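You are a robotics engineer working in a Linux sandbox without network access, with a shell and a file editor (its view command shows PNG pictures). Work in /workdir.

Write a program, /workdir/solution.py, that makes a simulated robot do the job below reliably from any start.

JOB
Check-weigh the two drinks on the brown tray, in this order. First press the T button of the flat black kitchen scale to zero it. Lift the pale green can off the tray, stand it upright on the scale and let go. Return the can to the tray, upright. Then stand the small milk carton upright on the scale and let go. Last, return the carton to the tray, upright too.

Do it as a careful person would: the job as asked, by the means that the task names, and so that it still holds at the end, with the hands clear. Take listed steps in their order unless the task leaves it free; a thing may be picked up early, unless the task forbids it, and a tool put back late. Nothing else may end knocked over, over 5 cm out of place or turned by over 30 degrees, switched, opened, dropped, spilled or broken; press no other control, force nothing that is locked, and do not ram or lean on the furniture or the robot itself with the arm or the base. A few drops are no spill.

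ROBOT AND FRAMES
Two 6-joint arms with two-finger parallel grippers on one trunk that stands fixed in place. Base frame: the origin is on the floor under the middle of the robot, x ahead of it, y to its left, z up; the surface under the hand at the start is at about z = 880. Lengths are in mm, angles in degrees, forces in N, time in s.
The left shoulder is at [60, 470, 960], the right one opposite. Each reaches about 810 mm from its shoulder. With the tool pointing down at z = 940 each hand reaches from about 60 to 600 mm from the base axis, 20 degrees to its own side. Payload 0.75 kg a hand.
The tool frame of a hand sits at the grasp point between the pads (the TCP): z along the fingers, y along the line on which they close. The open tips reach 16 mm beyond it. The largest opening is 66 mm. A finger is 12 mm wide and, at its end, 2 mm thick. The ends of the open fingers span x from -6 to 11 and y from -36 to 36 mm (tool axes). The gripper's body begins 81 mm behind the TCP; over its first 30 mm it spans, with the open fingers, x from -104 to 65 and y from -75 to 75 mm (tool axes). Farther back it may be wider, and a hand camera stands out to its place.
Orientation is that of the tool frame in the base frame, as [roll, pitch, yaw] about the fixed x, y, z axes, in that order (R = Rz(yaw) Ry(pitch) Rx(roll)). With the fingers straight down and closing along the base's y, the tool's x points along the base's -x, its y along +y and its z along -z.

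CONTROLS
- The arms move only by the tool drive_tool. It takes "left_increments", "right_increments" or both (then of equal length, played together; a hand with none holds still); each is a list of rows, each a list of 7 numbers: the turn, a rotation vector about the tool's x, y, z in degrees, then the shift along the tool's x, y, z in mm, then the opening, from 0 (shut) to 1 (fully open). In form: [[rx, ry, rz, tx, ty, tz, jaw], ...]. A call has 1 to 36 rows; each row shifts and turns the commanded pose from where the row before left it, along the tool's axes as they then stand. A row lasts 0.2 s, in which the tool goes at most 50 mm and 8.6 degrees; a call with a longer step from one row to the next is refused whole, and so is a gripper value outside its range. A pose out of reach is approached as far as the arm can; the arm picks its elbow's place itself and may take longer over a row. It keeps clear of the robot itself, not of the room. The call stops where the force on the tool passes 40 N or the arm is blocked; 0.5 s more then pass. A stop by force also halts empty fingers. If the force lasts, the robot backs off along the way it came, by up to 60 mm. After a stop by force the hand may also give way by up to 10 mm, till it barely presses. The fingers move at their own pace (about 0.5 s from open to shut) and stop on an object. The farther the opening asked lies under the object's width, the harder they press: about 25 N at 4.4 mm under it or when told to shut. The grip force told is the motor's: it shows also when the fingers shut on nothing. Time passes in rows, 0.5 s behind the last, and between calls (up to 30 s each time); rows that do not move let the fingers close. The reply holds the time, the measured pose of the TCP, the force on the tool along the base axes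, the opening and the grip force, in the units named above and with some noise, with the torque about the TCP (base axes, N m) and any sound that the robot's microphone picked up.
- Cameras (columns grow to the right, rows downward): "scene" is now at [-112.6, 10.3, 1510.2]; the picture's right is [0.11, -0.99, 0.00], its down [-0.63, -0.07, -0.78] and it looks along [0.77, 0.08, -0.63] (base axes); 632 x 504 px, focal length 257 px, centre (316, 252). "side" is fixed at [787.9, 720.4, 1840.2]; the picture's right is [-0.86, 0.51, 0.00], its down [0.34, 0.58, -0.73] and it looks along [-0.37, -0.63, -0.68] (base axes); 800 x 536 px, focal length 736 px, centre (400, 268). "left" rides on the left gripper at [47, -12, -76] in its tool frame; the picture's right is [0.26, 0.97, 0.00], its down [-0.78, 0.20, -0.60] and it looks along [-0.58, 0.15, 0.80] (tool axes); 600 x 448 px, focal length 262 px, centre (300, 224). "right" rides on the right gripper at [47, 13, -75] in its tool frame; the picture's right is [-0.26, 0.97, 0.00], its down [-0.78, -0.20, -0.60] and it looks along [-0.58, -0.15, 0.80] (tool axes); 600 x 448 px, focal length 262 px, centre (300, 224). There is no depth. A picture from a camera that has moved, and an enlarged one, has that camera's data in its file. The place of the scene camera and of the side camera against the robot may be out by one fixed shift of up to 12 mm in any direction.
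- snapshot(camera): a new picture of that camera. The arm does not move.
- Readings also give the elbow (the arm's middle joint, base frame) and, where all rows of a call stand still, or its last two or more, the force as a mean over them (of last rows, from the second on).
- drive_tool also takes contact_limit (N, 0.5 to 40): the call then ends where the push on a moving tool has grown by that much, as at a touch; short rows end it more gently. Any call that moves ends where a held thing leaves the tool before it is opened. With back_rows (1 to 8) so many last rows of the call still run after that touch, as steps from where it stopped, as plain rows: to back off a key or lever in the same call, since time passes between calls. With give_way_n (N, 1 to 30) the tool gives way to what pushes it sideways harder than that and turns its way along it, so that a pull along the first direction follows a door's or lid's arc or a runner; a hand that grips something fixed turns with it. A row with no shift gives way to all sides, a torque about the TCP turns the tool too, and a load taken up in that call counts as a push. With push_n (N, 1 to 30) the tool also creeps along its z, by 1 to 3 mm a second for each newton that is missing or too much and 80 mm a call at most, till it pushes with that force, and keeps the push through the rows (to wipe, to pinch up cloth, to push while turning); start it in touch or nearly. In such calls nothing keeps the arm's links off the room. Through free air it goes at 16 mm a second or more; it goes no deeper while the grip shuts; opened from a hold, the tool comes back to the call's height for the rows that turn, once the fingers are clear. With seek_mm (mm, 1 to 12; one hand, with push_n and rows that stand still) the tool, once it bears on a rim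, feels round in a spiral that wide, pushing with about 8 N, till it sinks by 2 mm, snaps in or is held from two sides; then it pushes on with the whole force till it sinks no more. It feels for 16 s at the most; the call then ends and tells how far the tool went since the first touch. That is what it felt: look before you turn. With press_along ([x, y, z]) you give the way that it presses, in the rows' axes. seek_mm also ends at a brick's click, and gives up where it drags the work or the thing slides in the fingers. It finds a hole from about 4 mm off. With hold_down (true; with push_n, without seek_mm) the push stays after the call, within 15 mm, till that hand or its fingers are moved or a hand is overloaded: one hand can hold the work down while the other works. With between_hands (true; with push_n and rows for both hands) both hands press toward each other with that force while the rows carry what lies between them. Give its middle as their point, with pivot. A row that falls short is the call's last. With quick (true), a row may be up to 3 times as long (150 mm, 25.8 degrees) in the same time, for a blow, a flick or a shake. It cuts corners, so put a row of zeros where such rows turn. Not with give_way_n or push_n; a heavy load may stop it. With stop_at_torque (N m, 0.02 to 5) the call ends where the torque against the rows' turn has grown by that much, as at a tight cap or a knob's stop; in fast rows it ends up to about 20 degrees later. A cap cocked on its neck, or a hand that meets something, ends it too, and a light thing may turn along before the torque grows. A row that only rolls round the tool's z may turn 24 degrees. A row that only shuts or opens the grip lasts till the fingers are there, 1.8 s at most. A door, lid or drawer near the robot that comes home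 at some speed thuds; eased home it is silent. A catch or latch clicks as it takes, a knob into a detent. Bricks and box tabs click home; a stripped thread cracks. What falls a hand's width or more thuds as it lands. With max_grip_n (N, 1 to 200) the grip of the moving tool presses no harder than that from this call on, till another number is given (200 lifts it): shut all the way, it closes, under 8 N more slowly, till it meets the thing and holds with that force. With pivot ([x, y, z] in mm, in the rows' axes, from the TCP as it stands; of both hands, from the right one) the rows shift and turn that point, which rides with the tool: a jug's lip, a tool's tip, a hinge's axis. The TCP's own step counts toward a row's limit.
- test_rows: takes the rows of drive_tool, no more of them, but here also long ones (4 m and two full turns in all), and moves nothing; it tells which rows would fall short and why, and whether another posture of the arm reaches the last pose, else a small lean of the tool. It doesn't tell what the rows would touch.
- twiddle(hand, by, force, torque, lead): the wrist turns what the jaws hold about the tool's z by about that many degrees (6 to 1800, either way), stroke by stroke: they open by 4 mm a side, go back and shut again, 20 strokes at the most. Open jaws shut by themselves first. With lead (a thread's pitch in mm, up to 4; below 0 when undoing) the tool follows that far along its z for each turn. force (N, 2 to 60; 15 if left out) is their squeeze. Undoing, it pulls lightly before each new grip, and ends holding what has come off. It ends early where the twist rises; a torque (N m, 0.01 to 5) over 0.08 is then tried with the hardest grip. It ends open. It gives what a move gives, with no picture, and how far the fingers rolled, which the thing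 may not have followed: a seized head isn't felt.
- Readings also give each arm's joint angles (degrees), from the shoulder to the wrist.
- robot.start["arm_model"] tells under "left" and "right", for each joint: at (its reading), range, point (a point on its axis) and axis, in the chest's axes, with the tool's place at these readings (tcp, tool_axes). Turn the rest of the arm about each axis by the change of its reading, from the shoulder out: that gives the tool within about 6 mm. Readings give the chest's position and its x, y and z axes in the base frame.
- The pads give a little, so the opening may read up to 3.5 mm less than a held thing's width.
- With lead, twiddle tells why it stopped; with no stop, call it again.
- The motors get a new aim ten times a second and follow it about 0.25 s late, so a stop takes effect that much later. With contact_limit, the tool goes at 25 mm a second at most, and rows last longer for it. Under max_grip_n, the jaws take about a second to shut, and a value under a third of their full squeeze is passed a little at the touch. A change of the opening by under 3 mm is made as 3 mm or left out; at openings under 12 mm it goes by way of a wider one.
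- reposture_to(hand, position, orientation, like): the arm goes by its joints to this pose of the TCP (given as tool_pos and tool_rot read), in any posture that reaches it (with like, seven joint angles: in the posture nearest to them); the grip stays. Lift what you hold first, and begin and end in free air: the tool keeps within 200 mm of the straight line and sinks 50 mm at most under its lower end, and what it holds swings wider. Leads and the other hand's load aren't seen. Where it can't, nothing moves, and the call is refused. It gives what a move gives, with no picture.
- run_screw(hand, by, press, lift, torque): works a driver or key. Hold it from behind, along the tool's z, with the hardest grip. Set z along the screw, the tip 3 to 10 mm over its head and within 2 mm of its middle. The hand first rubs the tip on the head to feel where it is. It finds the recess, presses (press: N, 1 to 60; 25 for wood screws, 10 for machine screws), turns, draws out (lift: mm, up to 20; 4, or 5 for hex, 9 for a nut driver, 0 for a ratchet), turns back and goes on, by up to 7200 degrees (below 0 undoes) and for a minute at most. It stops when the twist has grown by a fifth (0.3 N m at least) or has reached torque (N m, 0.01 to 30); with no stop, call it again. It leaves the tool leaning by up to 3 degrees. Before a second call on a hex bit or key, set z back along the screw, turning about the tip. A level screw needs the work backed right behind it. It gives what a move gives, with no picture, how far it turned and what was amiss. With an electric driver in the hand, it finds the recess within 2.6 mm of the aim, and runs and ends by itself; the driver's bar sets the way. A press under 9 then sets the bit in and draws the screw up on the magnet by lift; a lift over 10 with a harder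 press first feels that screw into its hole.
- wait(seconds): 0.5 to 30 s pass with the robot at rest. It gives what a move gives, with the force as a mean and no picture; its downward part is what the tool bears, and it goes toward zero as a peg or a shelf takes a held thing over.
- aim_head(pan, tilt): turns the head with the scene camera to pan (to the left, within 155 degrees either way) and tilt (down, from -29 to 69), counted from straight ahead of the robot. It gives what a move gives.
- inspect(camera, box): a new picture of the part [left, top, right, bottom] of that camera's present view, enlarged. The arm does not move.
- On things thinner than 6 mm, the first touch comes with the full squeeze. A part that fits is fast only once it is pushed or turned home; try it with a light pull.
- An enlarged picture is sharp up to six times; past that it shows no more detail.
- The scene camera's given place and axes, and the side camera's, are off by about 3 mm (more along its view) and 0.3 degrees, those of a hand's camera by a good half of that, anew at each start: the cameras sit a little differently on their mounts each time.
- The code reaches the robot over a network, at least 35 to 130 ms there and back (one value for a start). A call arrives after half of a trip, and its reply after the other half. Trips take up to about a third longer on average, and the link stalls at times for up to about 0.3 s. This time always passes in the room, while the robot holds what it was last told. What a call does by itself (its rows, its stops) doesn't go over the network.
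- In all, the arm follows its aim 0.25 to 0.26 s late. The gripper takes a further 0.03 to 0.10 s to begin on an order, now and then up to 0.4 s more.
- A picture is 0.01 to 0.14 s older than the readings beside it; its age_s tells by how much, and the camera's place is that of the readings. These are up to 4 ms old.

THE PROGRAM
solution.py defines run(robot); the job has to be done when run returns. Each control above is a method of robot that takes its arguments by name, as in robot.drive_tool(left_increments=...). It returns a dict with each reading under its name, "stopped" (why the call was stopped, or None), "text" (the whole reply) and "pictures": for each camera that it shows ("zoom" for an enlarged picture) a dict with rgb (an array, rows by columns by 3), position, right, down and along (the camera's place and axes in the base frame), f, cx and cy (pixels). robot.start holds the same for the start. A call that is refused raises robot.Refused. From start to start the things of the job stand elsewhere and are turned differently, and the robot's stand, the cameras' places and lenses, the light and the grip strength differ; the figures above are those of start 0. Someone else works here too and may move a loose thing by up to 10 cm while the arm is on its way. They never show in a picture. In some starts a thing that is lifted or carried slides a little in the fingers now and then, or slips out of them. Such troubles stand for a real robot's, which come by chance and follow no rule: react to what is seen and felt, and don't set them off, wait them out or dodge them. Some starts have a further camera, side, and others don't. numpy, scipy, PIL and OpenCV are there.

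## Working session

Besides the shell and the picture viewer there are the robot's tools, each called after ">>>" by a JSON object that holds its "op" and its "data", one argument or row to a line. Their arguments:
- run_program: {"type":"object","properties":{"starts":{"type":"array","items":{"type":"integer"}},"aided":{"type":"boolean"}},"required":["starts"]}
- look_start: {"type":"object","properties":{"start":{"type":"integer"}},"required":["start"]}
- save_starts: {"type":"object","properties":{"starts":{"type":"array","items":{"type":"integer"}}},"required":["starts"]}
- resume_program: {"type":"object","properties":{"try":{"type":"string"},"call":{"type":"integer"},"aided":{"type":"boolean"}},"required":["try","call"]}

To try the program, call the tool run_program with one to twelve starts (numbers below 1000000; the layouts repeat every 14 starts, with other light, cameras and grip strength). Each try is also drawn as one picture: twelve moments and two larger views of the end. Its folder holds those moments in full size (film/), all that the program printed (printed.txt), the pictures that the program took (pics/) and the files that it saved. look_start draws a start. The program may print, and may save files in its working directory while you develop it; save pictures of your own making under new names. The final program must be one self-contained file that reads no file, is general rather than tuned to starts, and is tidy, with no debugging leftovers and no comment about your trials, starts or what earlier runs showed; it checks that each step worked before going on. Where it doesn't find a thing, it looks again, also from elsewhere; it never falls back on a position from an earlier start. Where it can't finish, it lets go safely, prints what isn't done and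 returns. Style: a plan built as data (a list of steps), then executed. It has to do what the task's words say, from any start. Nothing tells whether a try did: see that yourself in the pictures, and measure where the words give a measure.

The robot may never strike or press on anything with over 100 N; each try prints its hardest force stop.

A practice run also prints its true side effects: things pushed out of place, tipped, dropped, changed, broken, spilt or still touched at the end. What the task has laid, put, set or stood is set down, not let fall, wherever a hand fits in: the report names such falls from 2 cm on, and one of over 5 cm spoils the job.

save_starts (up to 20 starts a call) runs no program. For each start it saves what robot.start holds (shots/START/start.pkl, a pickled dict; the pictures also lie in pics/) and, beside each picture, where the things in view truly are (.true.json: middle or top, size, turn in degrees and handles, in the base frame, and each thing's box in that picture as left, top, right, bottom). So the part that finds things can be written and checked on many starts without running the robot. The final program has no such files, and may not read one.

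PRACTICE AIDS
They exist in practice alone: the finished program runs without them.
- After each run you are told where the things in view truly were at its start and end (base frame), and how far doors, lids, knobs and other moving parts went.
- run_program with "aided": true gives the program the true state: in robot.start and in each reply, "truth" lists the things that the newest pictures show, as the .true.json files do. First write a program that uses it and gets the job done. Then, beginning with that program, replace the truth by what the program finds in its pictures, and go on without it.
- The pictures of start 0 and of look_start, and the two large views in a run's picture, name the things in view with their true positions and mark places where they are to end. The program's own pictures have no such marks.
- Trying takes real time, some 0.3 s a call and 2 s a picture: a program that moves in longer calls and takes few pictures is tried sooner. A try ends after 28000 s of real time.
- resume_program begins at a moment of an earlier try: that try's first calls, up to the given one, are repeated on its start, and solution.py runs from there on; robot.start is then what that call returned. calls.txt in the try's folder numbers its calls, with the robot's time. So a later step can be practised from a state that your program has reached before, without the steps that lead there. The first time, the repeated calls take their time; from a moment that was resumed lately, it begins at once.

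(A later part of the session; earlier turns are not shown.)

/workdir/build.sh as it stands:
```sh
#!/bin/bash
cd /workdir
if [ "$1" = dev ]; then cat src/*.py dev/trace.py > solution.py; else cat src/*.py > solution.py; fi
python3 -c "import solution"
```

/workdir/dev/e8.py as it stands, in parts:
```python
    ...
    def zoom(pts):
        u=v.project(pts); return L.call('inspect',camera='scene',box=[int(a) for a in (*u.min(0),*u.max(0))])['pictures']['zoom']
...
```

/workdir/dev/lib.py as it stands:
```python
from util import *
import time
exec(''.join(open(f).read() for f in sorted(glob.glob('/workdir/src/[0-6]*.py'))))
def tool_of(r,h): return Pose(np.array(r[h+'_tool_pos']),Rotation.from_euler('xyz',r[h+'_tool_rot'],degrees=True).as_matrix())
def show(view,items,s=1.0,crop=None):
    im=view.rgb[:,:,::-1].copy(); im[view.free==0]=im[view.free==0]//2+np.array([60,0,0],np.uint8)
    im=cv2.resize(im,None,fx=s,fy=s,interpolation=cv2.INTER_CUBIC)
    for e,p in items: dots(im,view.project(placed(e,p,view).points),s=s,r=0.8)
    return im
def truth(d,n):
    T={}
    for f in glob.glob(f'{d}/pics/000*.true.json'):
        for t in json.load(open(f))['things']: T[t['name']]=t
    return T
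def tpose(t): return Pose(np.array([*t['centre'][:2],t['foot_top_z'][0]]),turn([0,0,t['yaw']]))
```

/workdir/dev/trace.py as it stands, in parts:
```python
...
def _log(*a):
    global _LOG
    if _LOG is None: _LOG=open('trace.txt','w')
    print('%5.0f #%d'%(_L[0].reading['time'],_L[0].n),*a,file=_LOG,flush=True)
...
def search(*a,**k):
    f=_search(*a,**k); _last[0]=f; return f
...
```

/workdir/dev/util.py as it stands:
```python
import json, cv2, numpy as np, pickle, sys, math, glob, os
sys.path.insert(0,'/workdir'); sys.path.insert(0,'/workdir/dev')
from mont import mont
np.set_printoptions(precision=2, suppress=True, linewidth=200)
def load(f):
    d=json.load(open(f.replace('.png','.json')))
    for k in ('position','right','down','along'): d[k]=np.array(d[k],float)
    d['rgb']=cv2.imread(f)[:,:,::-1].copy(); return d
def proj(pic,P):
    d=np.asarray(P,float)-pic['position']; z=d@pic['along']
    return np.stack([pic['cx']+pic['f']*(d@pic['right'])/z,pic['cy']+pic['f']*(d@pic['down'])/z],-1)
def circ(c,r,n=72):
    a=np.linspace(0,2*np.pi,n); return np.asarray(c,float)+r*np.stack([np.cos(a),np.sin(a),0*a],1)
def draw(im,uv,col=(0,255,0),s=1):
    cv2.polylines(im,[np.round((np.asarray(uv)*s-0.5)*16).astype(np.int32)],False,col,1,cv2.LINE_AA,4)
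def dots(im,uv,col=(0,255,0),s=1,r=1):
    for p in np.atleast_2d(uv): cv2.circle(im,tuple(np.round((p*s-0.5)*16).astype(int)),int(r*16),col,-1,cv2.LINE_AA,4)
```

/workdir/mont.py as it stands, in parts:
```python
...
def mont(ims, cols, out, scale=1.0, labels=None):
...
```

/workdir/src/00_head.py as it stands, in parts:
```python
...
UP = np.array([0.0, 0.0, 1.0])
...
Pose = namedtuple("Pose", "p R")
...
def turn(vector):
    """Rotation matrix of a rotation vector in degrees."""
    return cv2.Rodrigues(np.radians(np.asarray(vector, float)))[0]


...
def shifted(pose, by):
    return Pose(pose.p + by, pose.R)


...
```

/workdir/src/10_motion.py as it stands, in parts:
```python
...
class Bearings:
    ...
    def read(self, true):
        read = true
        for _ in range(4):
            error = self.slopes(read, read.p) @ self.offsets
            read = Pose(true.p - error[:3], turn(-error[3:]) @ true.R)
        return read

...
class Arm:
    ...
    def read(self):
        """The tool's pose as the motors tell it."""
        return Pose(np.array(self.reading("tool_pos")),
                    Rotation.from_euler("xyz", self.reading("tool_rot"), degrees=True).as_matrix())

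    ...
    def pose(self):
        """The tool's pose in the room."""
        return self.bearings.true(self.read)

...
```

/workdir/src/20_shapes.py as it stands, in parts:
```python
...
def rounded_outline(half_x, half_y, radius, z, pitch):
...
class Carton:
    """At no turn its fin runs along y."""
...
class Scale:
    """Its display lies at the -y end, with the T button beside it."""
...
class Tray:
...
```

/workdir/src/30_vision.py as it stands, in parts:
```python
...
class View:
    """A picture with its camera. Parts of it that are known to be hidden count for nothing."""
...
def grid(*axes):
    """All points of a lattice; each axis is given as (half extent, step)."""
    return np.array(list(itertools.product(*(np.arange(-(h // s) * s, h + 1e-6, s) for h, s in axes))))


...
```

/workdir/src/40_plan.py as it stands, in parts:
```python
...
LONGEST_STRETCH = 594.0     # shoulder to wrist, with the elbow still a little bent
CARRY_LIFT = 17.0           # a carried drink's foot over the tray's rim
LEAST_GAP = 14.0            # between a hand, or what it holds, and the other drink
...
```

View /workdir/runs/012_start56/film.png

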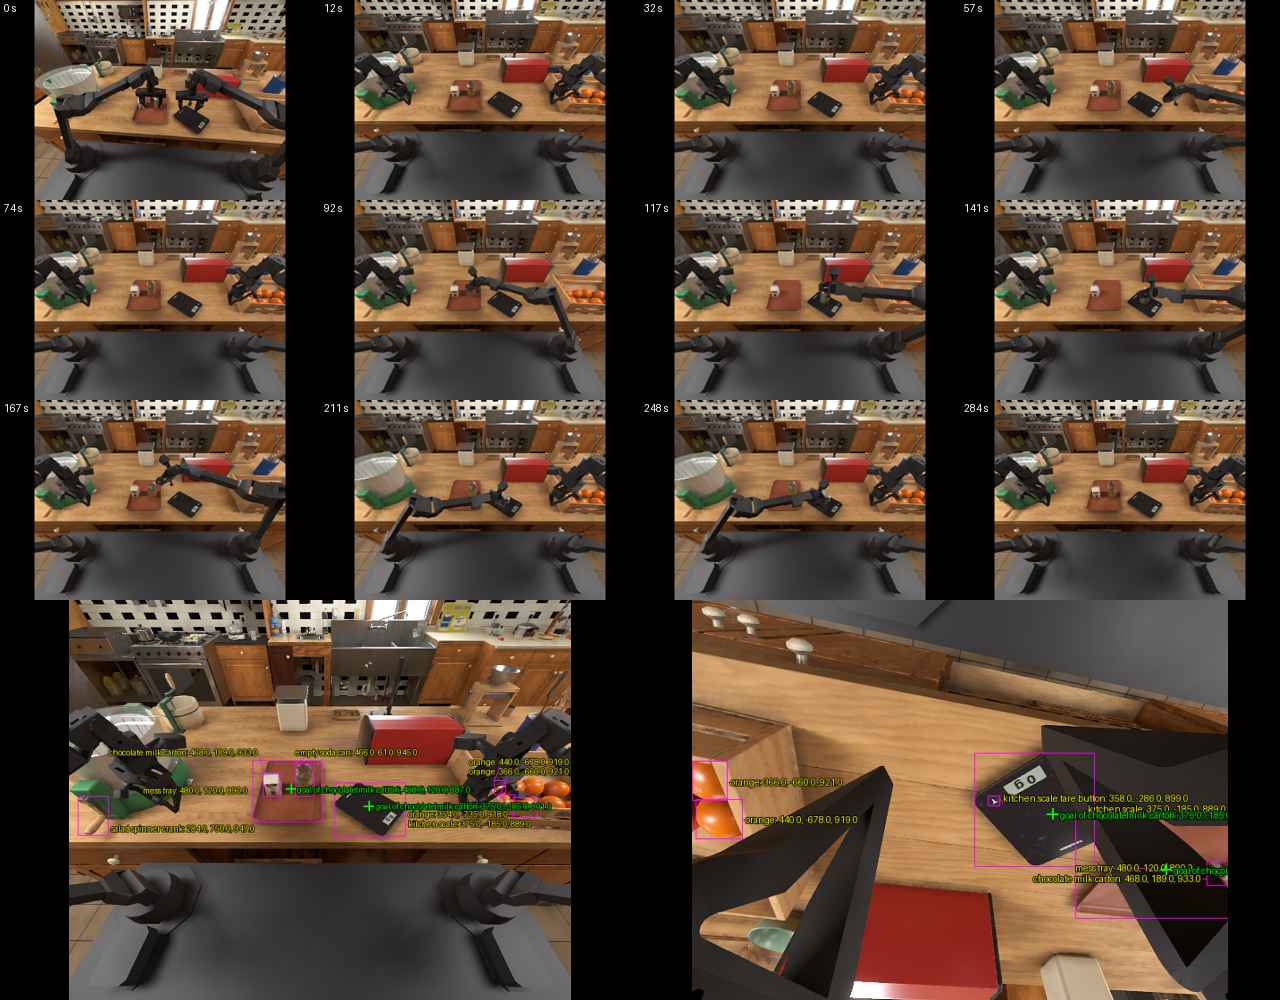

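```bash
cd /workdir && sed -i 's/^CARRY_LIFT = 17.0 /CARRY_LIFT = 22.0 /' src/40_plan.py && cat >> dev/trace.py <<'E'
import builtins as _b
def print(*a,**k):
    if 'file' in k: return _b.print(*a,**k)
    _log('PRINT',*a)
    if not str(a[0]).startswith('Done'): _b.print(*a)
E
cat > dev/summ.py <<'E'
import sys,re,glob
for d in sys.argv[1:]:
    L=open(d+'/trace.txt').read().split('\n'); out=[]; sc={}; pend=''
    for l in L:
        m=re.search(r'take (\w+) (\w)\w+ az (\S+) (\d+)',l)
        if m: out.append(f'\n   {m[1]} {m[2]}{m[3]}/{m[4]}')
        m=re.search(r'sight \w+ (\w+) (\S+) (\S+) vs',l)
        if m and 'FAIL' not in l: sc.setdefault(m[1],[]).append(float(m[2]))
        m=re.search(r'jaws \w+ 0.5 \d+ -> (\S+) \S+ at (\[.*?\])',l)
        if m: out.append(f' w{m[1]} at{m[2]}')
        m=re.search(r'set down (\[.*?\]) az (\S+) tcp z (\S+) width (\S+)',l)
        if m: out.append(f' -> w{m[4]}'); tz=float(m[3]); n=0
        m=re.search(r'sink z (\S+)',l)
        if m: z=float(m[1]); n=globals().get('n',0)+1
        if 'jaws' in l and '1.0 200' in l and 'tz' in globals() and tz: out.append(f' touch {z-tz:+.0f}/{n}'); tz=None
        if 'glance' in l:
            hs=re.findall(r'true \[.*? (\d+)\.\] yaw \S+ tilt (\d+)',l)
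            if hs: out.append(' carried z%s tilt%s'%max(hs))
            if 'glance True' in l: out.append(' MOVED')
        if ('!!' in l and 'heard: click' not in l) or 'FAIL' in l or ('PRINT' in l and 'Done' not in l): out.append('\n      *** '+l[:170])
    print(d[5:],L[-2][:10],{k:min(v) for k,v in sc.items()},'clicks',sum('heard: click' in l for l in L),''.join(out))
E
./build.sh dev
```

```text
(no output)
```

>>> {"op": "run_program", "data": {
  "starts": [57,58,59,60,62,63,65,69],
  "aided": true
}}

```text
start 57: the program ran to its end; ended at 173 s after 108 calls; force stops 0; side effects: none; picture: runs/013_start57/film.png
truly, at the start (base frame, mm): kitchen scale tare button middle [436.0, -251.0, 899.0], slid to -0.0 (shut 0.0, open 2.0); empty soda can middle [480.0, 120.0, 945.0], turned -90.0 degrees; kitchen scale middle [374.0, -170.0, 889.0], turned 5.0 degrees; mess tray middle [480.0, 170.0, 890.0], turned 0.0 degrees; chocolate milk carton middle [480.0, 250.0, 933.0], turned -90.0 degrees
truly, at the end (base frame, mm): kitchen scale tare button middle [436.0, -251.0, 899.0], slid to -0.0 (shut 0.0, open 2.0); empty soda can middle [480.0, 120.0, 945.0], turned -90.0 degrees; kitchen scale middle [374.0, -170.0, 889.0], turned 5.0 degrees; mess tray middle [480.0, 170.0, 890.0], turned 0.0 degrees; chocolate milk carton middle [480.0, 250.0, 933.0], turned -90.0 degrees; orange middle [366.0, -610.0, 921.0], turned -101.0 degrees; orange middle [354.0, -685.0, 918.0], turned -39.0 degrees; orange middle [440.0, -628.0, 919.0], turned -52.0 degrees
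truly, parts that move: kitchen scale tare button slides from 0 (shut) to 2 (open) mm: -0 at the start, -0 to -0 on the way, -0 at the end; third island back left drawer slides from 0 (shut) to 260 (open) mm: 0 at the start, 0 to 0 on the way, 0 at the end; bread bin lid turns from 0 (shut) to 78 (open) degrees: -0 at the start, -0 to -0 on the way, -0 at the end
Trying again: the right hand does not see the scale where it was.
Trying again: the right hand does not see the scale where it was.
Trying again: the right hand does not see the scale where it was.
Trying again: the right hand does not see the scale where it was.
Trying again: the right hand does not see the scale where it was.
Trying again: the right hand does not see the scale where it was.
Stopped: the right hand does not see the scale where it was. Not done: press the T button; stand the can on the scale and let go; return the can to the tray; stand the carton on the scale and let go; return the carton to the tray; check that both drinks stand on the tray.

start 58: the program ran to its end; ended at 192 s after 113 calls; force stops 0; side effects: none; picture: runs/013_start58/film.png
truly, at the start (base frame, mm): kitchen scale tare button middle [543.0, -273.0, 899.0], slid to -0.0 (shut 0.0, open 2.0); empty soda can middle [480.0, 120.0, 945.0], turned -90.0 degrees; kitchen scale middle [477.0, -195.0, 889.0], turned 8.0 degrees; mess tray middle [480.0, 170.0, 890.0], turned 0.0 degrees; chocolate milk carton middle [480.0, 250.0, 933.0], turned -90.0 degrees; orange middle [354.0, -685.0, 918.0], turned -39.0 degrees; orange middle [366.0, -610.0, 921.0], turned -101.0 degrees; orange middle [356.0, -782.0, 920.0], turned -171.0 degrees; orange middle [440.0, -628.0, 919.0], turned -52.0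 degrees; orange middle [451.0, -708.0, 919.0], turned 135.0 degrees; orange middle [335.0, -854.0, 919.0], turned 124.0 degrees; orange crate middle [440.0, -770.0, 935.0], turned -94.0 degrees; orange middle [453.0, -780.0, 920.0], turned 53.0 degrees; orange middle [440.0, -865.0, 920.0], turned -141.0 degrees; orange middle [542.0, -617.0, 921.0], turned 125.0 degrees; orange middle [340.0, -941.0, 921.0], turned -107.0 degrees
truly, at the end (base frame, mm): kitchen scale tare button middle [543.0, -273.0, 899.0], slid to -0.0 (shut 0.0, open 2.0); empty soda can middle [480.0, 120.0, 945.0], turned -90.0 degrees; kitchen scale middle [477.0, -195.0, 889.0], turned 8.0 degrees; mess tray middle [480.0, 170.0, 890.0], turned 0.0 degrees; chocolate milk carton middle [480.0, 250.0, 933.0], turned -90.0 degrees; orange middle [366.0, -610.0, 921.0], turned -101.0 degrees; orange middle [440.0, -628.0, 919.0], turned -52.0 degrees; orange middle [354.0, -685.0, 918.0], turned -39.0 degrees
truly, parts that move: kitchen scale tare button slides from 0 (shut) to 2 (open) mm: -0 at the start, -0 to 2 on the way, -0 at the end; third island back left drawer slides from 0 (shut) to 260 (open) mm: 0 at the start, 0 to 0 on the way, 0 at the end; bread bin lid turns from 0 (shut) to 78 (open) degrees: -0 at the start, -0 to -0 on the way, -0 at the end
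Trying again: the right hand does not see the can where it was.
Trying again: the right hand does not see the can where it was.
Trying again: the right hand does not see the can where it was.
Trying again: the right hand does not see the can where it was.
Trying again: the right hand does not see the can where it was.
Trying again: the right hand does not see the can where it was.
Stopped: the right hand does not see the can where it was. Not done: stand the can on the scale and let go; return the can to the tray; stand the carton on the scale and let go; return the carton to the tray; check that both drinks stand on the tray.

start 59: the program ran to its end; ended at 282 s after 162 calls; force stops 0; side effects: none; picture: runs/013_start59/film.png
truly, at the start (base frame, mm): kitchen scale tare button middle [463.0, -124.0, 899.0], slid to -0.0 (shut 0.0, open 2.0); empty soda can middle [480.0, 20.0, 945.0], turned -90.0 degrees; kitchen scale middle [384.0, -189.0, 889.0], turned 97.0 degrees; mess tray middle [480.0, 70.0, 890.0], turned 0.0 degrees; chocolate milk carton middle [480.0, 150.0, 933.0], turned -90.0 degrees; orange middle [366.0, -710.0, 921.0], turned -101.0 degrees; orange middle [354.0, -785.0, 918.0], turned -39.0 degrees; orange middle [440.0, -728.0, 919.0], turned -52.0 degrees; orange middle [356.0, -882.0, 920.0], turned -171.0 degrees; orange middle [451.0, -808.0, 919.0], turned 135.0 degrees; orange crate middle [440.0, -870.0, 935.0], turned -94.0 degrees; orange middle [453.0, -880.0, 920.0], turned 53.0 degrees; orange middle [335.0, -954.0, 919.0], turned 124.0 degrees; orange middle [542.0, -717.0, 921.0], turned 125.0 degrees; orange middle [440.0, -965.0, 920.0], turned -141.0 degrees; orange middle [340.0,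 -1041.0, 921.0], turned -107.0 degrees
truly, at the end (base frame, mm): kitchen scale tare button middle [463.0, -124.0, 899.0], slid to -0.0 (shut 0.0, open 2.0); empty soda can middle [483.0, 21.0, 945.0], turned -90.0 degrees; kitchen scale middle [384.0, -189.0, 889.0], turned 97.0 degrees; mess tray middle [480.0, 70.0, 890.0], turned 0.0 degrees; chocolate milk carton middle [385.0, 116.0, 933.0], turned -131.0 degrees; salad spinner crank middle [284.0, 700.0, 947.0], turned to 0.0 degrees (shut 0.0, open 360.0); orange middle [366.0, -710.0, 921.0], turned -101.0 degrees
truly, parts that move: kitchen scale tare button slides from 0 (shut) to 2 (open) mm: -0 at the start, -0 to 2 on the way, -0 at the end; salad spinner crank turns from 0 (shut) to 360 (open) degrees: 0 at the start, 0 to 0 on the way, 0 at the end

start 60: the program ran to its end; ended at 306 s after 164 calls; force stops 0; side effects: none; picture: runs/013_start60/film.png
truly, at the start (base frame, mm): kitchen scale tare button middle [345.0, -69.0, 899.0], slid to -0.0 (shut 0.0, open 2.0); empty soda can middle [480.0, 120.0, 945.0], turned -90.0 degrees; kitchen scale middle [392.0, -160.0, 889.0], turned 175.0 degrees; mess tray middle [480.0, 170.0, 890.0], turned 0.0 degrees; chocolate milk carton middle [480.0, 250.0, 933.0], turned -90.0 degrees
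truly, at the end (base frame, mm): kitchen scale tare button middle [345.0, -69.0, 899.0], slid to -0.0 (shut 0.0, open 2.0); empty soda can middle [445.0, 112.0, 945.0], turned -89.0 degrees; kitchen scale middle [392.0, -160.0, 889.0], turned 175.0 degrees; mess tray middle [480.0, 170.0, 890.0], turned 0.0 degrees; chocolate milk carton middle [480.0, 236.0, 933.0], turned -142.0 degrees; orange middle [366.0, -610.0, 921.0], turned -101.0 degrees; orange middle [440.0, -628.0, 919.0], turned -52.0 degrees; orange middle [354.0, -685.0, 918.0], turned -39.0 degrees
truly, parts that move: kitchen scale tare button slides from 0 (shut) to 2 (open) mm: -0 at the start, -0 to 2 on the way, -0 at the end; third island back left drawer slides from 0 (shut) to 260 (open) mm: 0 at the start, 0 to 0 on the way, 0 at the end

start 62: the program ran to its end; ended at 372 s after 203 calls; force stops 0; side effects: none; picture: runs/013_start62/film.png
truly, at the start (base frame, mm): kitchen scale tare button middle [386.0, -205.0, 899.0], slid to -0.0 (shut 0.0, open 2.0); empty soda can middle [530.0, 120.0, 945.0], turned -90.0 degrees; kitchen scale middle [483.0, -172.0, 889.0], turned -104.0 degrees; mess tray middle [530.0, 170.0, 890.0], turned 0.0 degrees; chocolate milk carton middle [530.0, 250.0, 933.0], turned -90.0 degrees
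truly, at the end (base frame, mm): kitchen scale tare button middle [387.0, -205.0, 899.0], slid to -0.0 (shut 0.0, open 2.0); empty soda can middle [441.0, 107.0, 945.0], turned -105.0 degrees; kitchen scale middle [483.0, -172.0, 889.0], turned -104.0 degrees; mess tray middle [530.0, 170.0, 890.0], turned 0.0 degrees; chocolate milk carton middle [436.0, 237.0, 933.0], turned -83.0 degrees; orange middle [416.0, -610.0, 921.0], turned -101.0 degrees; orange middle [404.0, -685.0, 918.0], turned -39.0 degrees; orange middle [490.0, -628.0, 919.0], turned -52.0 degrees
truly, parts that move: kitchen scale tare button slides from 0 (shut) to 2 (open) mm: -0 at the start, -0 to 2 on the way, -0 at the end; third island back left drawer slides from 0 (shut) to 260 (open) mm: 0 at the start, 0 to 0 on the way, 0 at the end; bread bin lid turns from 0 (shut) to 78 (open) degrees: -0 at the start, -0 to -0 on the way, -0 at the end

start 63: the program ran to its end; ended at 290 s after 163 calls; force stops 0; side effects: none; picture: runs/013_start63/film.png
truly, at the start (base frame, mm): kitchen scale tare button middle [445.0, -100.0, 899.0], slid to -0.0 (shut 0.0, open 2.0); empty soda can middle [480.0, 20.0, 945.0], turned -90.0 degrees; kitchen scale middle [478.0, -197.0, 889.0], turned 166.0 degrees; mess tray middle [480.0, 70.0, 890.0], turned 0.0 degrees; chocolate milk carton middle [480.0, 150.0, 933.0], turned -90.0 degrees
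truly, at the end (base frame, mm): kitchen scale tare button middle [445.0, -100.0, 899.0], slid to -0.0 (shut 0.0, open 2.0); empty soda can middle [479.0, 20.0, 945.0], turned -94.0 degrees; kitchen scale middle [478.0, -197.0, 889.0], turned 166.0 degrees; mess tray middle [480.0, 70.0, 890.0], turned 0.0 degrees; chocolate milk carton middle [382.0, 117.0, 933.0], turned -131.0 degrees; salad spinner crank middle [284.0, 700.0, 947.0], turned to 0.0 degrees (shut 0.0, open 360.0); orange middle [366.0, -709.0, 921.0], turned -101.0 degrees
truly, parts that move: kitchen scale tare button slides from 0 (shut) to 2 (open) mm: -0 at the start, -0 to 2 on the way, -0 at the end; salad spinner crank turns from 0 (shut) to 360 (open) degrees: 0 at the start, 0 to 0 on the way, 0 at the end; bread bin lid turns from 0 (shut) to 78 (open) degrees: -0 at the start, -0 to -0 on the way, -0 at the end

start 65: the program ran to its end; ended at 165 s after 108 calls; force stops 0; side effects: none; picture: runs/013_start65/film.png
truly, at the start (base frame, mm): kitchen scale tare button middle [410.0, -365.0, 899.0], slid to -0.0 (shut 0.0, open 2.0); empty soda can middle [480.0, 20.0, 945.0], turned -90.0 degrees; kitchen scale middle [387.0, -265.0, 889.0], turned -20.0 degrees; mess tray middle [480.0, 70.0, 890.0], turned 0.0 degrees; chocolate milk carton middle [480.0, 150.0, 933.0], turned -90.0 degrees; bread bin middle [769.0, -450.0, 972.0], turned 90.0 degrees; orange middle [366.0, -710.0, 921.0], turned -101.0 degrees
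truly, at the end (base frame, mm): kitchen scale tare button middle [410.0, -365.0, 899.0], slid to -0.0 (shut 0.0, open 2.0); empty soda can middle [480.0, 20.0, 945.0], turned -90.0 degrees; kitchen scale middle [387.0, -265.0, 889.0], turned -20.0 degrees; mess tray middle [480.0, 70.0, 890.0], turned 0.0 degrees; chocolate milk carton middle [480.0, 150.0, 933.0], turned -90.0 degrees; salad spinner crank middle [284.0, 700.0, 947.0], turned to 0.0 degrees (shut 0.0, open 360.0); orange middle [366.0, -710.0, 921.0], turned -101.0 degrees
truly, parts that move: kitchen scale tare button slides from 0 (shut) to 2 (open) mm: -0 at the start, -0 to -0 on the way, -0 at the end; salad spinner lid turns from 0 (shut) to 105 (open) degrees: -0 at the start, -0 to -0 on the way, -0 at the end; salad spinner crank turns from 0 (shut) to 360 (open) degrees: 0 at the start, 0 to 0 on the way, 0 at the end; third island back left drawer slides from 0 (shut) to 260 (open) mm: 0 at the start, 0 to 0 on the way, 0 at the end; bread bin lid turns from 0 (shut) to 78 (open) degrees: -0 at the start, -0 to -0 on the way, -0 at the end
Trying again: the right hand does not see the scale where it was.
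Trying again: the right hand does not see the scale where it was.
Trying again: the right hand does not see the scale where it was.
Trying again: the right hand does not see the scale where it was.
Trying again: the right hand does not see the scale where it was.
Trying again: the right hand does not see the scale where it was.
Stopped: the right hand does not see the scale where it was. Not done: press the T button; stand the can on the scale and let go; return the can to the tray; stand the carton on the scale and let go; return the carton to the tray; check that both drinks stand on the tray.

start 69: the program ran to its end; ended at 347 s after 191 calls; force stops 0; side effects: none; picture: runs/013_start69/film.png
truly, at the start (base frame, mm): kitchen scale tare button middle [340.0, -243.0, 899.0], slid to -0.0 (shut 0.0, open 2.0); empty soda can middle [480.0, 20.0, 945.0], turned -90.0 degrees; kitchen scale middle [442.0, -252.0, 889.0], turned -128.0 degrees; mess tray middle [480.0, 70.0, 890.0], turned 0.0 degrees; chocolate milk carton middle [480.0, 150.0, 933.0], turned -90.0 degrees
truly, at the end (base frame, mm): kitchen scale tare button middle [340.0, -243.0, 899.0], slid to -0.0 (shut 0.0, open 2.0); empty soda can middle [482.0, 25.0, 945.0], turned -94.0 degrees; kitchen scale middle [442.0, -252.0, 889.0], turned -128.0 degrees; mess tray middle [480.0, 70.0, 890.0], turned 0.0 degrees; chocolate milk carton middle [384.0, 116.0, 933.0], turned -132.0 degrees; salad spinner crank middle [284.0, 700.0, 947.0], turned to 0.0 degrees (shut 0.0, open 360.0); orange middle [366.0, -709.0, 921.0], turned -101.0 degrees
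truly, parts that move: kitchen scale tare button slides from 0 (shut) to 2 (open) mm: -0 at the start, -0 to 2 on the way, -0 at the end; salad spinner crank turns from 0 (shut) to 360 (open) degrees: 0 at the start, 0 to 0 on the way, 0 at the end; third island back left drawer slides from 0 (shut) to 260 (open) mm: 0 at the start, 0 to 0 on the way, 0 at the end; bread bin lid turns from 0 (shut) to 78 (open) degrees: -0 at the start, -0 to -0 on the way, -0 at the end
```

```bash
cd /workdir; python3 dev/summ.py runs/013_*
```

```text
013_start57   173 #108 {'carton': 0.57, 'scale': 0.73} clicks 0 
      ***    63 #40   sight FAIL scale 0.77 0.21 true [ 374. -170.  880.] yaw 5 tilt 0
      ***    63 #40 PRINT Trying again: the right hand does not see the scale where it was.
      ***    82 #52   sight FAIL scale 0.77 0.22 true [ 374. -170.  880.] yaw 5 tilt 0
      ***    82 #52 PRINT Trying again: the right hand does not see the scale where it was.
      ***   101 #64   sight FAIL scale 0.77 0.21 true [ 374. -170.  880.] yaw 5 tilt 0
      ***   101 #64 PRINT Trying again: the right hand does not see the scale where it was.
      ***   120 #76   sight FAIL scale 0.77 0.22 true [ 374. -170.  880.] yaw 5 tilt 0
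      ***   120 #76 PRINT Trying again: the right hand does not see the scale where it was.
      ***   139 #88   sight FAIL scale 0.76 0.22 true [ 374. -170.  880.] yaw 5 tilt 0
      ***   139 #88 PRINT Trying again: the right hand does not see the scale where it was.
      ***   159 #100   sight FAIL scale 0.77 0.21 true [ 374. -170.  880.] yaw 5 tilt 0
      ***   159 #100 PRINT Trying again: the right hand does not see the scale where it was.
      ***   173 #108 PRINT Stopped: the right hand does not see the scale where it was. Not done: press the T button; stand the can on the scale and let go; return the can to the t
013_start58   192 #113 {'carton': 0.57, 'scale': 0.73, 'can': 0.57} clicks 1 
   can r66/74
      ***    88 #55   sight FAIL can 0.76 0.24 true [480. 120. 884.] yaw -90 tilt 0
      ***    88 #55 PRINT Trying again: the right hand does not see the can where it was.
   can r66/74
      ***   106 #65   sight FAIL can 0.78 0.24 true [480. 120. 884.] yaw -90 tilt 0
      ***   106 #65 PRINT Trying again: the right hand does not see the can where it was.
   can r66/74
      ***   124 #75   sight FAIL can 0.79 0.22 true [480. 120. 884.] yaw -90 tilt 0
      ***   124 #75 PRINT Trying again: the right hand does not see the can where it was.
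   can r66/74
      ***   142 #85   sight FAIL can 0.74 0.25 true [480. 120. 884.] yaw -90 tilt 0
      ***   142 #85 PRINT Trying again: the right hand does not see the can where it was.
   can r66/74
      ***   160 #95   sight FAIL can 0.77 0.21 true [480. 120. 884.] yaw -90 tilt 0
      ***   160 #95 PRINT Trying again: the right hand does not see the can where it was.
   can r66/74
      ***   178 #105   sight FAIL can 0.79 0.20 true [480. 120. 884.] yaw -90 tilt 0
      ***   178 #105 PRINT Trying again: the right hand does not see the can where it was.
      ***   192 #113 PRINT Stopped: the right hand does not see the can where it was. Not done: stand the can on the scale and let go; return the can to the tray; stand the carton 
013_start59   282 #162 {'carton': 0.58, 'scale': 0.71, 'can': 0.63} clicks 1 
   can r49/48 w59.8 at[ 1.2 -0.  -2.2] carried z911 tilt5 -> w59.8 touch +5/4
   can r16/48 w59.3 at[ 0.7 -1.2 -0.8] carried z915 tilt1 -> w59.3 touch -1/5
   carton l1/55 w56.9 at[ 1.5 -0.4  1.4] carried z912 tilt1 -> w56.9 touch -1/5
   carton r38/40 w56.7 at[-0.3  0.6  1.9] carried z910 tilt1 -> w56.7 touch +3/4
013_start60   305 #164 {'carton': 0.59, 'scale': 0.69, 'can': 0.6} clicks 1 
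   can l-1/62 w58.2 at[0.7 0.1 0.4] carried z919 tilt2 -> w57.8 touch +0/7
   can r6/55 w58.2 at[-0.2 -1.7  1.4] carried z913 tilt1 -> w58.2 touch -1/4
   carton l1/48 w56.8 at[2.7 3.5 3.7] carried z914 tilt1 -> w56.8 touch -3/7
   carton l-63/48 w56.8 at[-0.   3.  -1.4] carried z920 tilt1 -> w56.8 touch +6/3
013_start62   372 #203 {'carton': 0.53, 'scale': 0.67, 'can': 0.6} clicks 1 
   can l3/40 w60.2 at[0.5 0.2 1. ] carried z921 tilt0 -> w60.2 touch +1/5
   can r42/62 w57.8 at[ 0.1 -1.5 -1.8] carried z914 tilt0 MOVED carried z917 tilt0 MOVED carried z918 tilt0 MOVED -> w57.8 touch +3/6
   can r-5/55 w58.5 at[ 0.2 -2.2  1.6] carried z925 tilt1 -> w58.5 touch -1/5
   carton l1/62 w56.8 at[0.7 2.1 1.9] carried z911 tilt1 -> w56.8 touch -1/8
   carton l-43/62 w56.8 at[-0.3  1.7 -2.3] carried z919 tilt2 -> w56.8 touch +3/4
013_start63   290 #163 {'carton': 0.57, 'scale': 0.63, 'can': 0.6} clicks 1 
   can r49/48 w59.5 at[1.5 0.1 1.3] carried z915 tilt0 -> w59.5 touch +0/6
   can r7/48 w58.8 at[-0.9  0.6 -0.4] carried z915 tilt3 -> w57.8 touch -2/5
   carton l0/68 w56.8 at[-0.5 -0.2 -0.2] carried z906 tilt2 -> w56.8 touch +5/4
   carton r43/40 w56.8 at[0.1 0.5 0.6] carried z909 tilt1 -> w56.8 touch +5/4
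013_start65   165 #108 {'carton': 0.57, 'scale': 0.73} clicks 0 
      ***    62 #40   sight FAIL scale 0.73 0.23 true [ 387. -265.  880.] yaw -20 tilt 0
      ***    62 #40 PRINT Trying again: the right hand does not see the scale where it was.
      ***    80 #52   sight FAIL scale 0.73 0.23 true [ 387. -265.  880.] yaw -20 tilt 0
      ***    80 #52 PRINT Trying again: the right hand does not see the scale where it was.
      ***    98 #64   sight FAIL scale 0.73 0.24 true [ 387. -265.  880.] yaw -20 tilt 0
      ***    98 #64 PRINT Trying again: the right hand does not see the scale where it was.
      ***   115 #76   sight FAIL scale 0.73 0.23 true [ 387. -265.  880.] yaw -20 tilt 0
      ***   115 #76 PRINT Trying again: the right hand does not see the scale where it was.
      ***   133 #88   sight FAIL scale 0.72 0.22 true [ 387. -265.  880.] yaw -20 tilt 0
      ***   133 #88 PRINT Trying again: the right hand does not see the scale where it was.
      ***   151 #100   sight FAIL scale 0.73 0.22 true [ 387. -265.  880.] yaw -20 tilt 0
      ***   151 #100 PRINT Trying again: the right hand does not see the scale where it was.
      ***   165 #108 PRINT Stopped: the right hand does not see the scale where it was. Not done: press the T button; stand the can on the scale and let go; return the can to the t
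013_start69   347 #191 {'carton': 0.59, 'scale': 0.67, 'can': 0.63} clicks 1 
   can r48/48 w59.7 at[0.2 0.2 0.2] carried z911 tilt5 -> w59.3 touch +1/6
   can r2/48 w59.7 at[ 2.5 -3.2  0.6] carried z911 tilt2 -> w58.1 touch -0/5
   carton l0/48 w56.6 at[ 2.3  1.6 -0.1] carried z918 tilt0 -> w56.6 touch -0/5
   carton r63/40 w56.6 at[ 4.  -0.2  5.5] carried z926 tilt1 -> w56.6 touch -5/5
   carton r13/40 w56.6 at[2.4 0.2 0.7] carried z910 tilt2 -> w56.6 touch -0/2
```

```bash
cd /workdir && grep -n -E "glance|low|take|survey" runs/013_start62/trace.txt | sed -n 5,24p | cut -c1-270; grep -h "sight" runs/013_*/trace.txt | grep -v FAIL | awk '{print $5, $6, $7}' | sort | awk '{k=$1; if(!(k in m)||$2<m[k])m[k]=$2; if(!(k in s)||$3<s[k])s[k]=$3} END{for(k in m)print k,m[k],s[k]}'; grep -h "low" runs/013_*/trace.txt | awk '{print $4,$5,$6}' | sort | uniq -c | sort -k2,2 -k3,3r | awk '{c[$2]++; if(c[$2]<=4) print}'
```

```text
12:   54 #34 PRINT Done: take bearings with the right hand.
21:   81 #51 survey tray [541. 173.] 0 0.53/1.00 | scale [ 497. -175.] -103 0.73/1.00 | carton [546. 255.] 1 0.67/1.00 true [530. 250. 884.] yaw -90 tilt 0 | can [548. 122.] 0 0.66/1.00 true [530. 120. 884.] yaw -90 tilt 0
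23:   81 #51 take can left az 3 40
29:  106 #64     low carton 0.47 0.35 [564.2  77.3 884. ]
30:  106 #64     low carton 0.47 0.35 [564.2  77.3 884. ]
31:  106 #64     low carton 0.47 0.35 [564.2  77.3 884. ]
32:  106 #64   glance False tray [541. 173.] 0 0.73/0.62 | scale [ 497. -175.] -103 0.72/1.00 | carton [546. 255.] 1 0.47/0.35 true [530. 250. 884.] yaw -90 tilt 0 | can [548. 122.] 0 0.72/0.63 true [466. 101. 921.] yaw -134 tilt 0
40:  134 #79 survey tray [541. 173.] 0 0.52/1.00 | scale [ 497. -175.] -103 0.73/1.00 | carton [546. 255.] 1 0.67/1.00 true [530. 250. 884.] yaw -90 tilt 0 | can [481. 104.] 0 0.65/1.00 true [465. 102. 884.] yaw -133 tilt 0
41:  134 #79 take can right az 42 62
47:  161 #92   glance True tray [530. 173.] 0 0.52/1.00 | scale [ 497. -175.] -103 0.72/0.73 | carton [546. 255.] 1 0.67/1.00 true [530. 250. 884.] yaw -90 tilt 0 | can [481. 104.] 0 0.67/0.58 true [ 493. -176.  914.] yaw -166 tilt 0
48:  165 #96   glance True tray [541. 173.] 0 0.53/1.00 | scale [ 497. -175.] -103 0.72/0.73 | carton [546. 255.] 1 0.66/1.00 true [530. 250. 884.] yaw -90 tilt 0 | can [481. 104.] 0 0.67/0.58 true [ 494. -176.  917.] yaw -166 tilt 0
49:  169 #100   glance True tray [530. 172.] 0 0.52/1.00 | scale [ 497. -175.] -103 0.72/0.73 | carton [546. 255.] 1 0.67/1.00 true [530. 250. 884.] yaw -90 tilt 0 | can [481. 104.] 0 0.67/0.58 true [ 493. -176.  918.] yaw -166 tilt 0
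58:  197 #116     low can 0.32 1.00 [491.1 234.3 884. ]
59:  197 #116     low can 0.32 1.00 [491.1 234.3 884. ]
60:  197 #116     low can 0.32 1.00 [491.1 234.3 884. ]
61:  197 #116 survey tray [541. 173.] 0 0.53/1.00 | scale [ 497. -175.] -103 0.67/1.00 | carton [546. 255.] 1 0.66/1.00 true [530. 250. 884.] yaw -90 tilt 0 | can [ 513. -181.] -103 0.66/1.00 true [ 494. -177.  898.] yaw -167 tilt 0
63:  197 #116 take can right az -5 55
69:  224 #130     low scale 0.52 0.22 [ 487.5 -159.4  880. ]
70:  224 #130     low scale 0.37 0.35 [ 497.3 -118.5  880. ]
71:  224 #130   glance False tray [541. 173.] 0 0.53/0.62 | scale [ 497. -175.] -103 0.37/0.35 | carton [546. 255.] 1 0.67/1.00 true [530. 250. 884.] yaw -90 tilt 0 | can [ 513. -181.] -103 0.77/0.56 true [438. 108. 925.] yaw -104 tilt 1
can 0.57 0.35
scale 0.63 0.30
carton 0.53 0.36
      1 can 0.79 0.20
      1 can 0.79 0.22
      1 can 0.78 0.24
      1 can 0.77 0.21
      3 carton 0.47 0.35
      3 carton 0.37 1.00
      3 carton 0.35 1.00
      3 carton 0.34 1.00
      2 scale 0.77 0.22
      3 scale 0.77 0.21
      1 scale 0.76 0.09
      1 scale 0.76 0.22
      2 tray 0.73 0.37
      4 tray 0.72 0.36
      2 tray 0.71 0.35
      2 tray 0.71 0.38
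```

```bash
cd /workdir && cat > dev/t18.py <<'E'
import lib
from lib import *
N={Can:'empty soda can',Carton:'chocolate milk carton',Scale:'kitchen scale',Tray:'mess tray'}
ims=[]
for s in (42,48):
    d=f'runs/010_start{s}'; T,_=pickle.load(open(d+'/state.pkl','rb')); v=View(load(d+'/pics/006_zoom.png'))
    tp=tpose(T[N[Carton]]); tp=Pose(tp.p,np.eye(3)); f=search(v,Carton.edges,[tp],grid((24,2),(14,2),(0,1)),[30,30,0,0,0,10],1.5)
    tr=shifted(tpose(T[N[Tray]]),(f.pose.p-tp.p)-[1,2,0])
    ims.append(show(v,[(Tray.edges,tr)],2)[140:980,220:1200])
mont(ims,2,'v/a.png',1,['']*6)
E
python3 dev/t18.py
```

```text
(no output)
```

View /workdir/v/a.png

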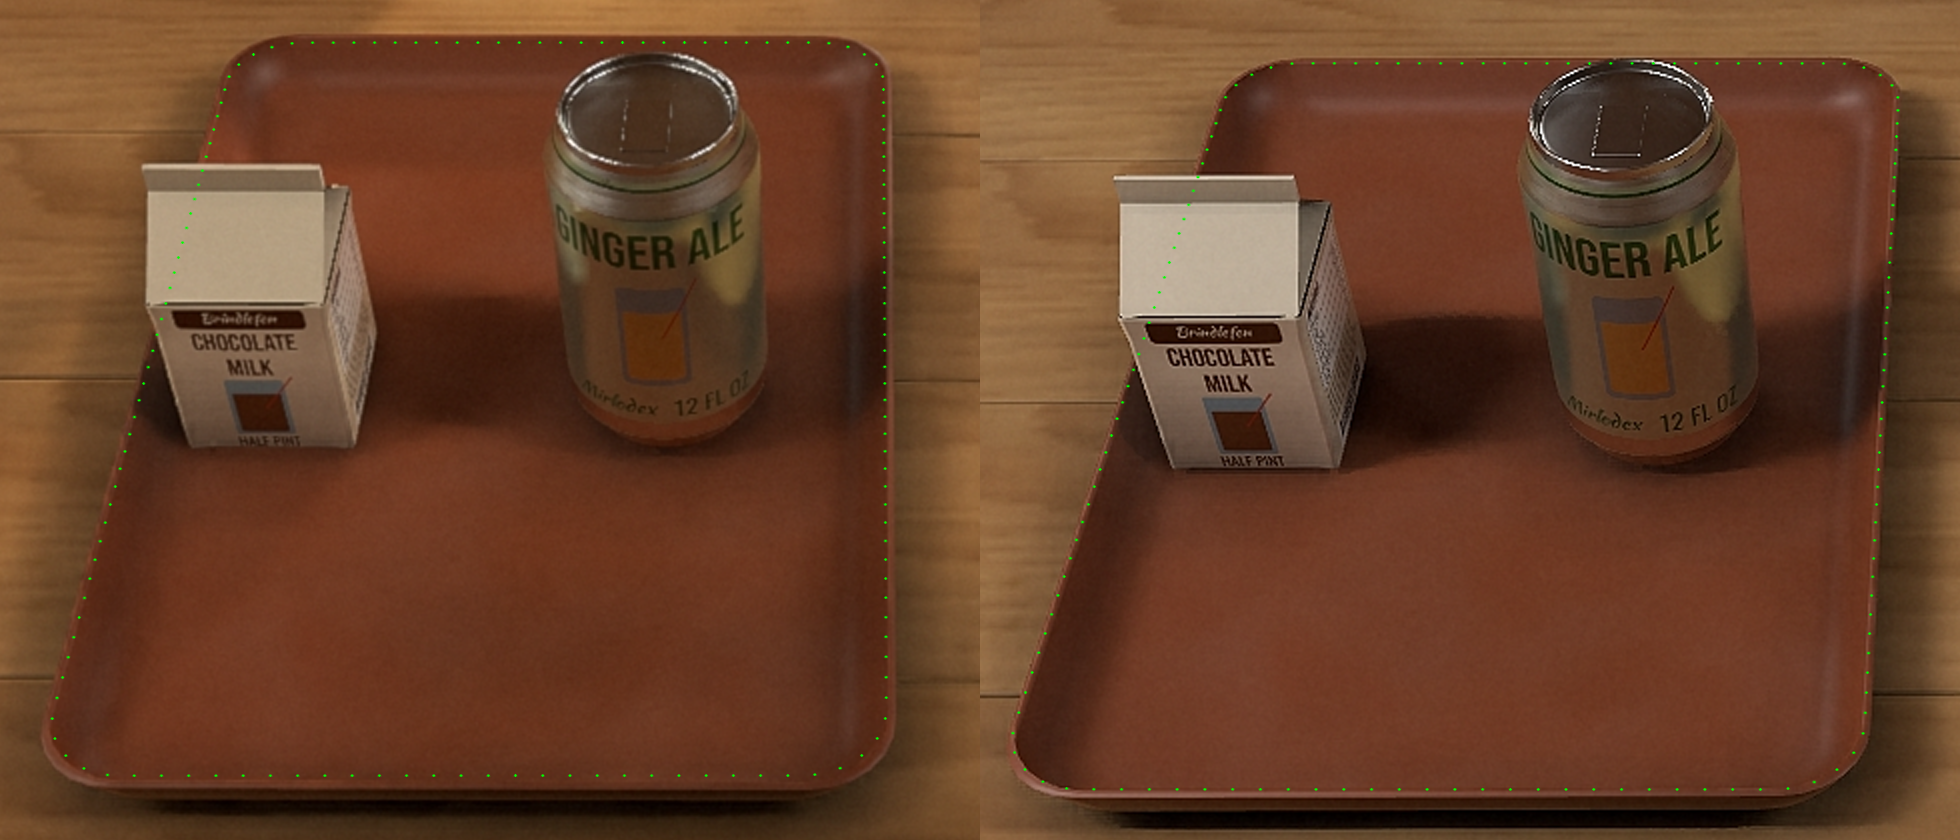

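```bash
cd /workdir && cat > dev/t18.py <<'E'
import lib
from lib import *
N={Can:'empty soda can',Carton:'chocolate milk carton',Scale:'kitchen scale',Tray:'mess tray'}
data=[]
for s in (57,58,59,60,62,63,65,69):
    d=f'runs/013_start{s}'; z=sorted(glob.glob(d+'/pics/*zoom.png'))
    tr=[float(x) for x in __import__('re').search(r'mess tray middle \[(.*?)\]',open(d+'/printed.txt').read()+"mess tray middle [0,0,0]")[1].split(',')]
    l=[l for l in open(d+'/trace.txt') if 'survey' in l][0]
    g=lambda n:[float(x) for x in __import__('re').search(n+r' \[(.*?)\] (\S+)',l).group(0).replace(n,'').replace('[','').replace(']','').split()]
    t,sc=g('tray'),g('scale')
    data.append((View(load(z[1])),Pose(np.array([*t[:2],880]),turn([0,0,t[2]])),View(load(z[3])),Pose(np.array([*sc[:2],880]),turn([0,0,sc[2]]))))
zs=np.array([search(v2,Scale.edges,[p2],grid((8,2),(8,2),(8,4)),[30,30,20,0,0,10],1.3).pose.p[2]-880 for v,p,v2,p2 in data]); print('scale z',zs)
for hx,hy,r,z,zn in ((175,125,25,19,19),(176,126,25,19,19),(176,126,28,19,19),(176,126,22,19,19),(177,127,26,19,19),(176,126,25,19.5,17),(175,125,25,19.5,17),(175.5,125.5,27,20,18)):
    def ed(eye):
        rim=rounded_outline(hx,hy,r,z,8); near=np.sum(np.cross(rim.ways,UP)*(eye-rim.points),1)>0; rim.points[near,2]=zn; return rim
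    F=[search(v,ed,[p],grid((12,2),(12,2),(8,4)),[30,30,20,0,0,10],1.3) for v,p,_,_ in data]
    print(hx,hy,r,z,zn,np.round([f.score for f in F],2),np.array([f.pose.p[2]-880 for f in F]).round(0))
E
python3 dev/t18.py
```

```text
scale z [ 5.54 -0.91  0.94  7.58  4.51  6.22  2.14  4.83]
175 125 25 19 19 [0.6  0.64 0.65 0.63 0.63 0.65 0.65 0.65] [9. 5. 7. 8. 9. 7. 6. 7.]
176 126 25 19 19 [0.62 0.64 0.65 0.63 0.62 0.65 0.65 0.64] [7. 2. 3. 5. 5. 3. 2. 3.]
176 126 28 19 19 [0.6  0.63 0.64 0.63 0.61 0.64 0.64 0.62] [7. 2. 3. 5. 5. 4. 2. 1.]
176 126 22 19 19 [0.61 0.63 0.64 0.62 0.61 0.64 0.64 0.63] [5. 1. 2. 5. 4. 2. 1. 2.]
177 127 26 19 19 [0.58 0.63 0.65 0.62 0.57 0.64 0.64 0.63] [ 0. -2. -0.  1. -3. -0. -2. -1.]
176 126 25 19.5 17 [0.63 0.65 0.65 0.64 0.64 0.65 0.65 0.65] [ 5. -0.  1.  2.  3.  0. -1.  1.]
175 125 25 19.5 17 [0.63 0.65 0.66 0.64 0.64 0.65 0.65 0.66] [9. 3. 4. 6. 7. 4. 3. 5.]
175.5 125.5 27 20 18 [0.63 0.65 0.65 0.64 0.64 0.65 0.65 0.65] [7. 2. 2. 4. 5. 2. 1. 3.]
```

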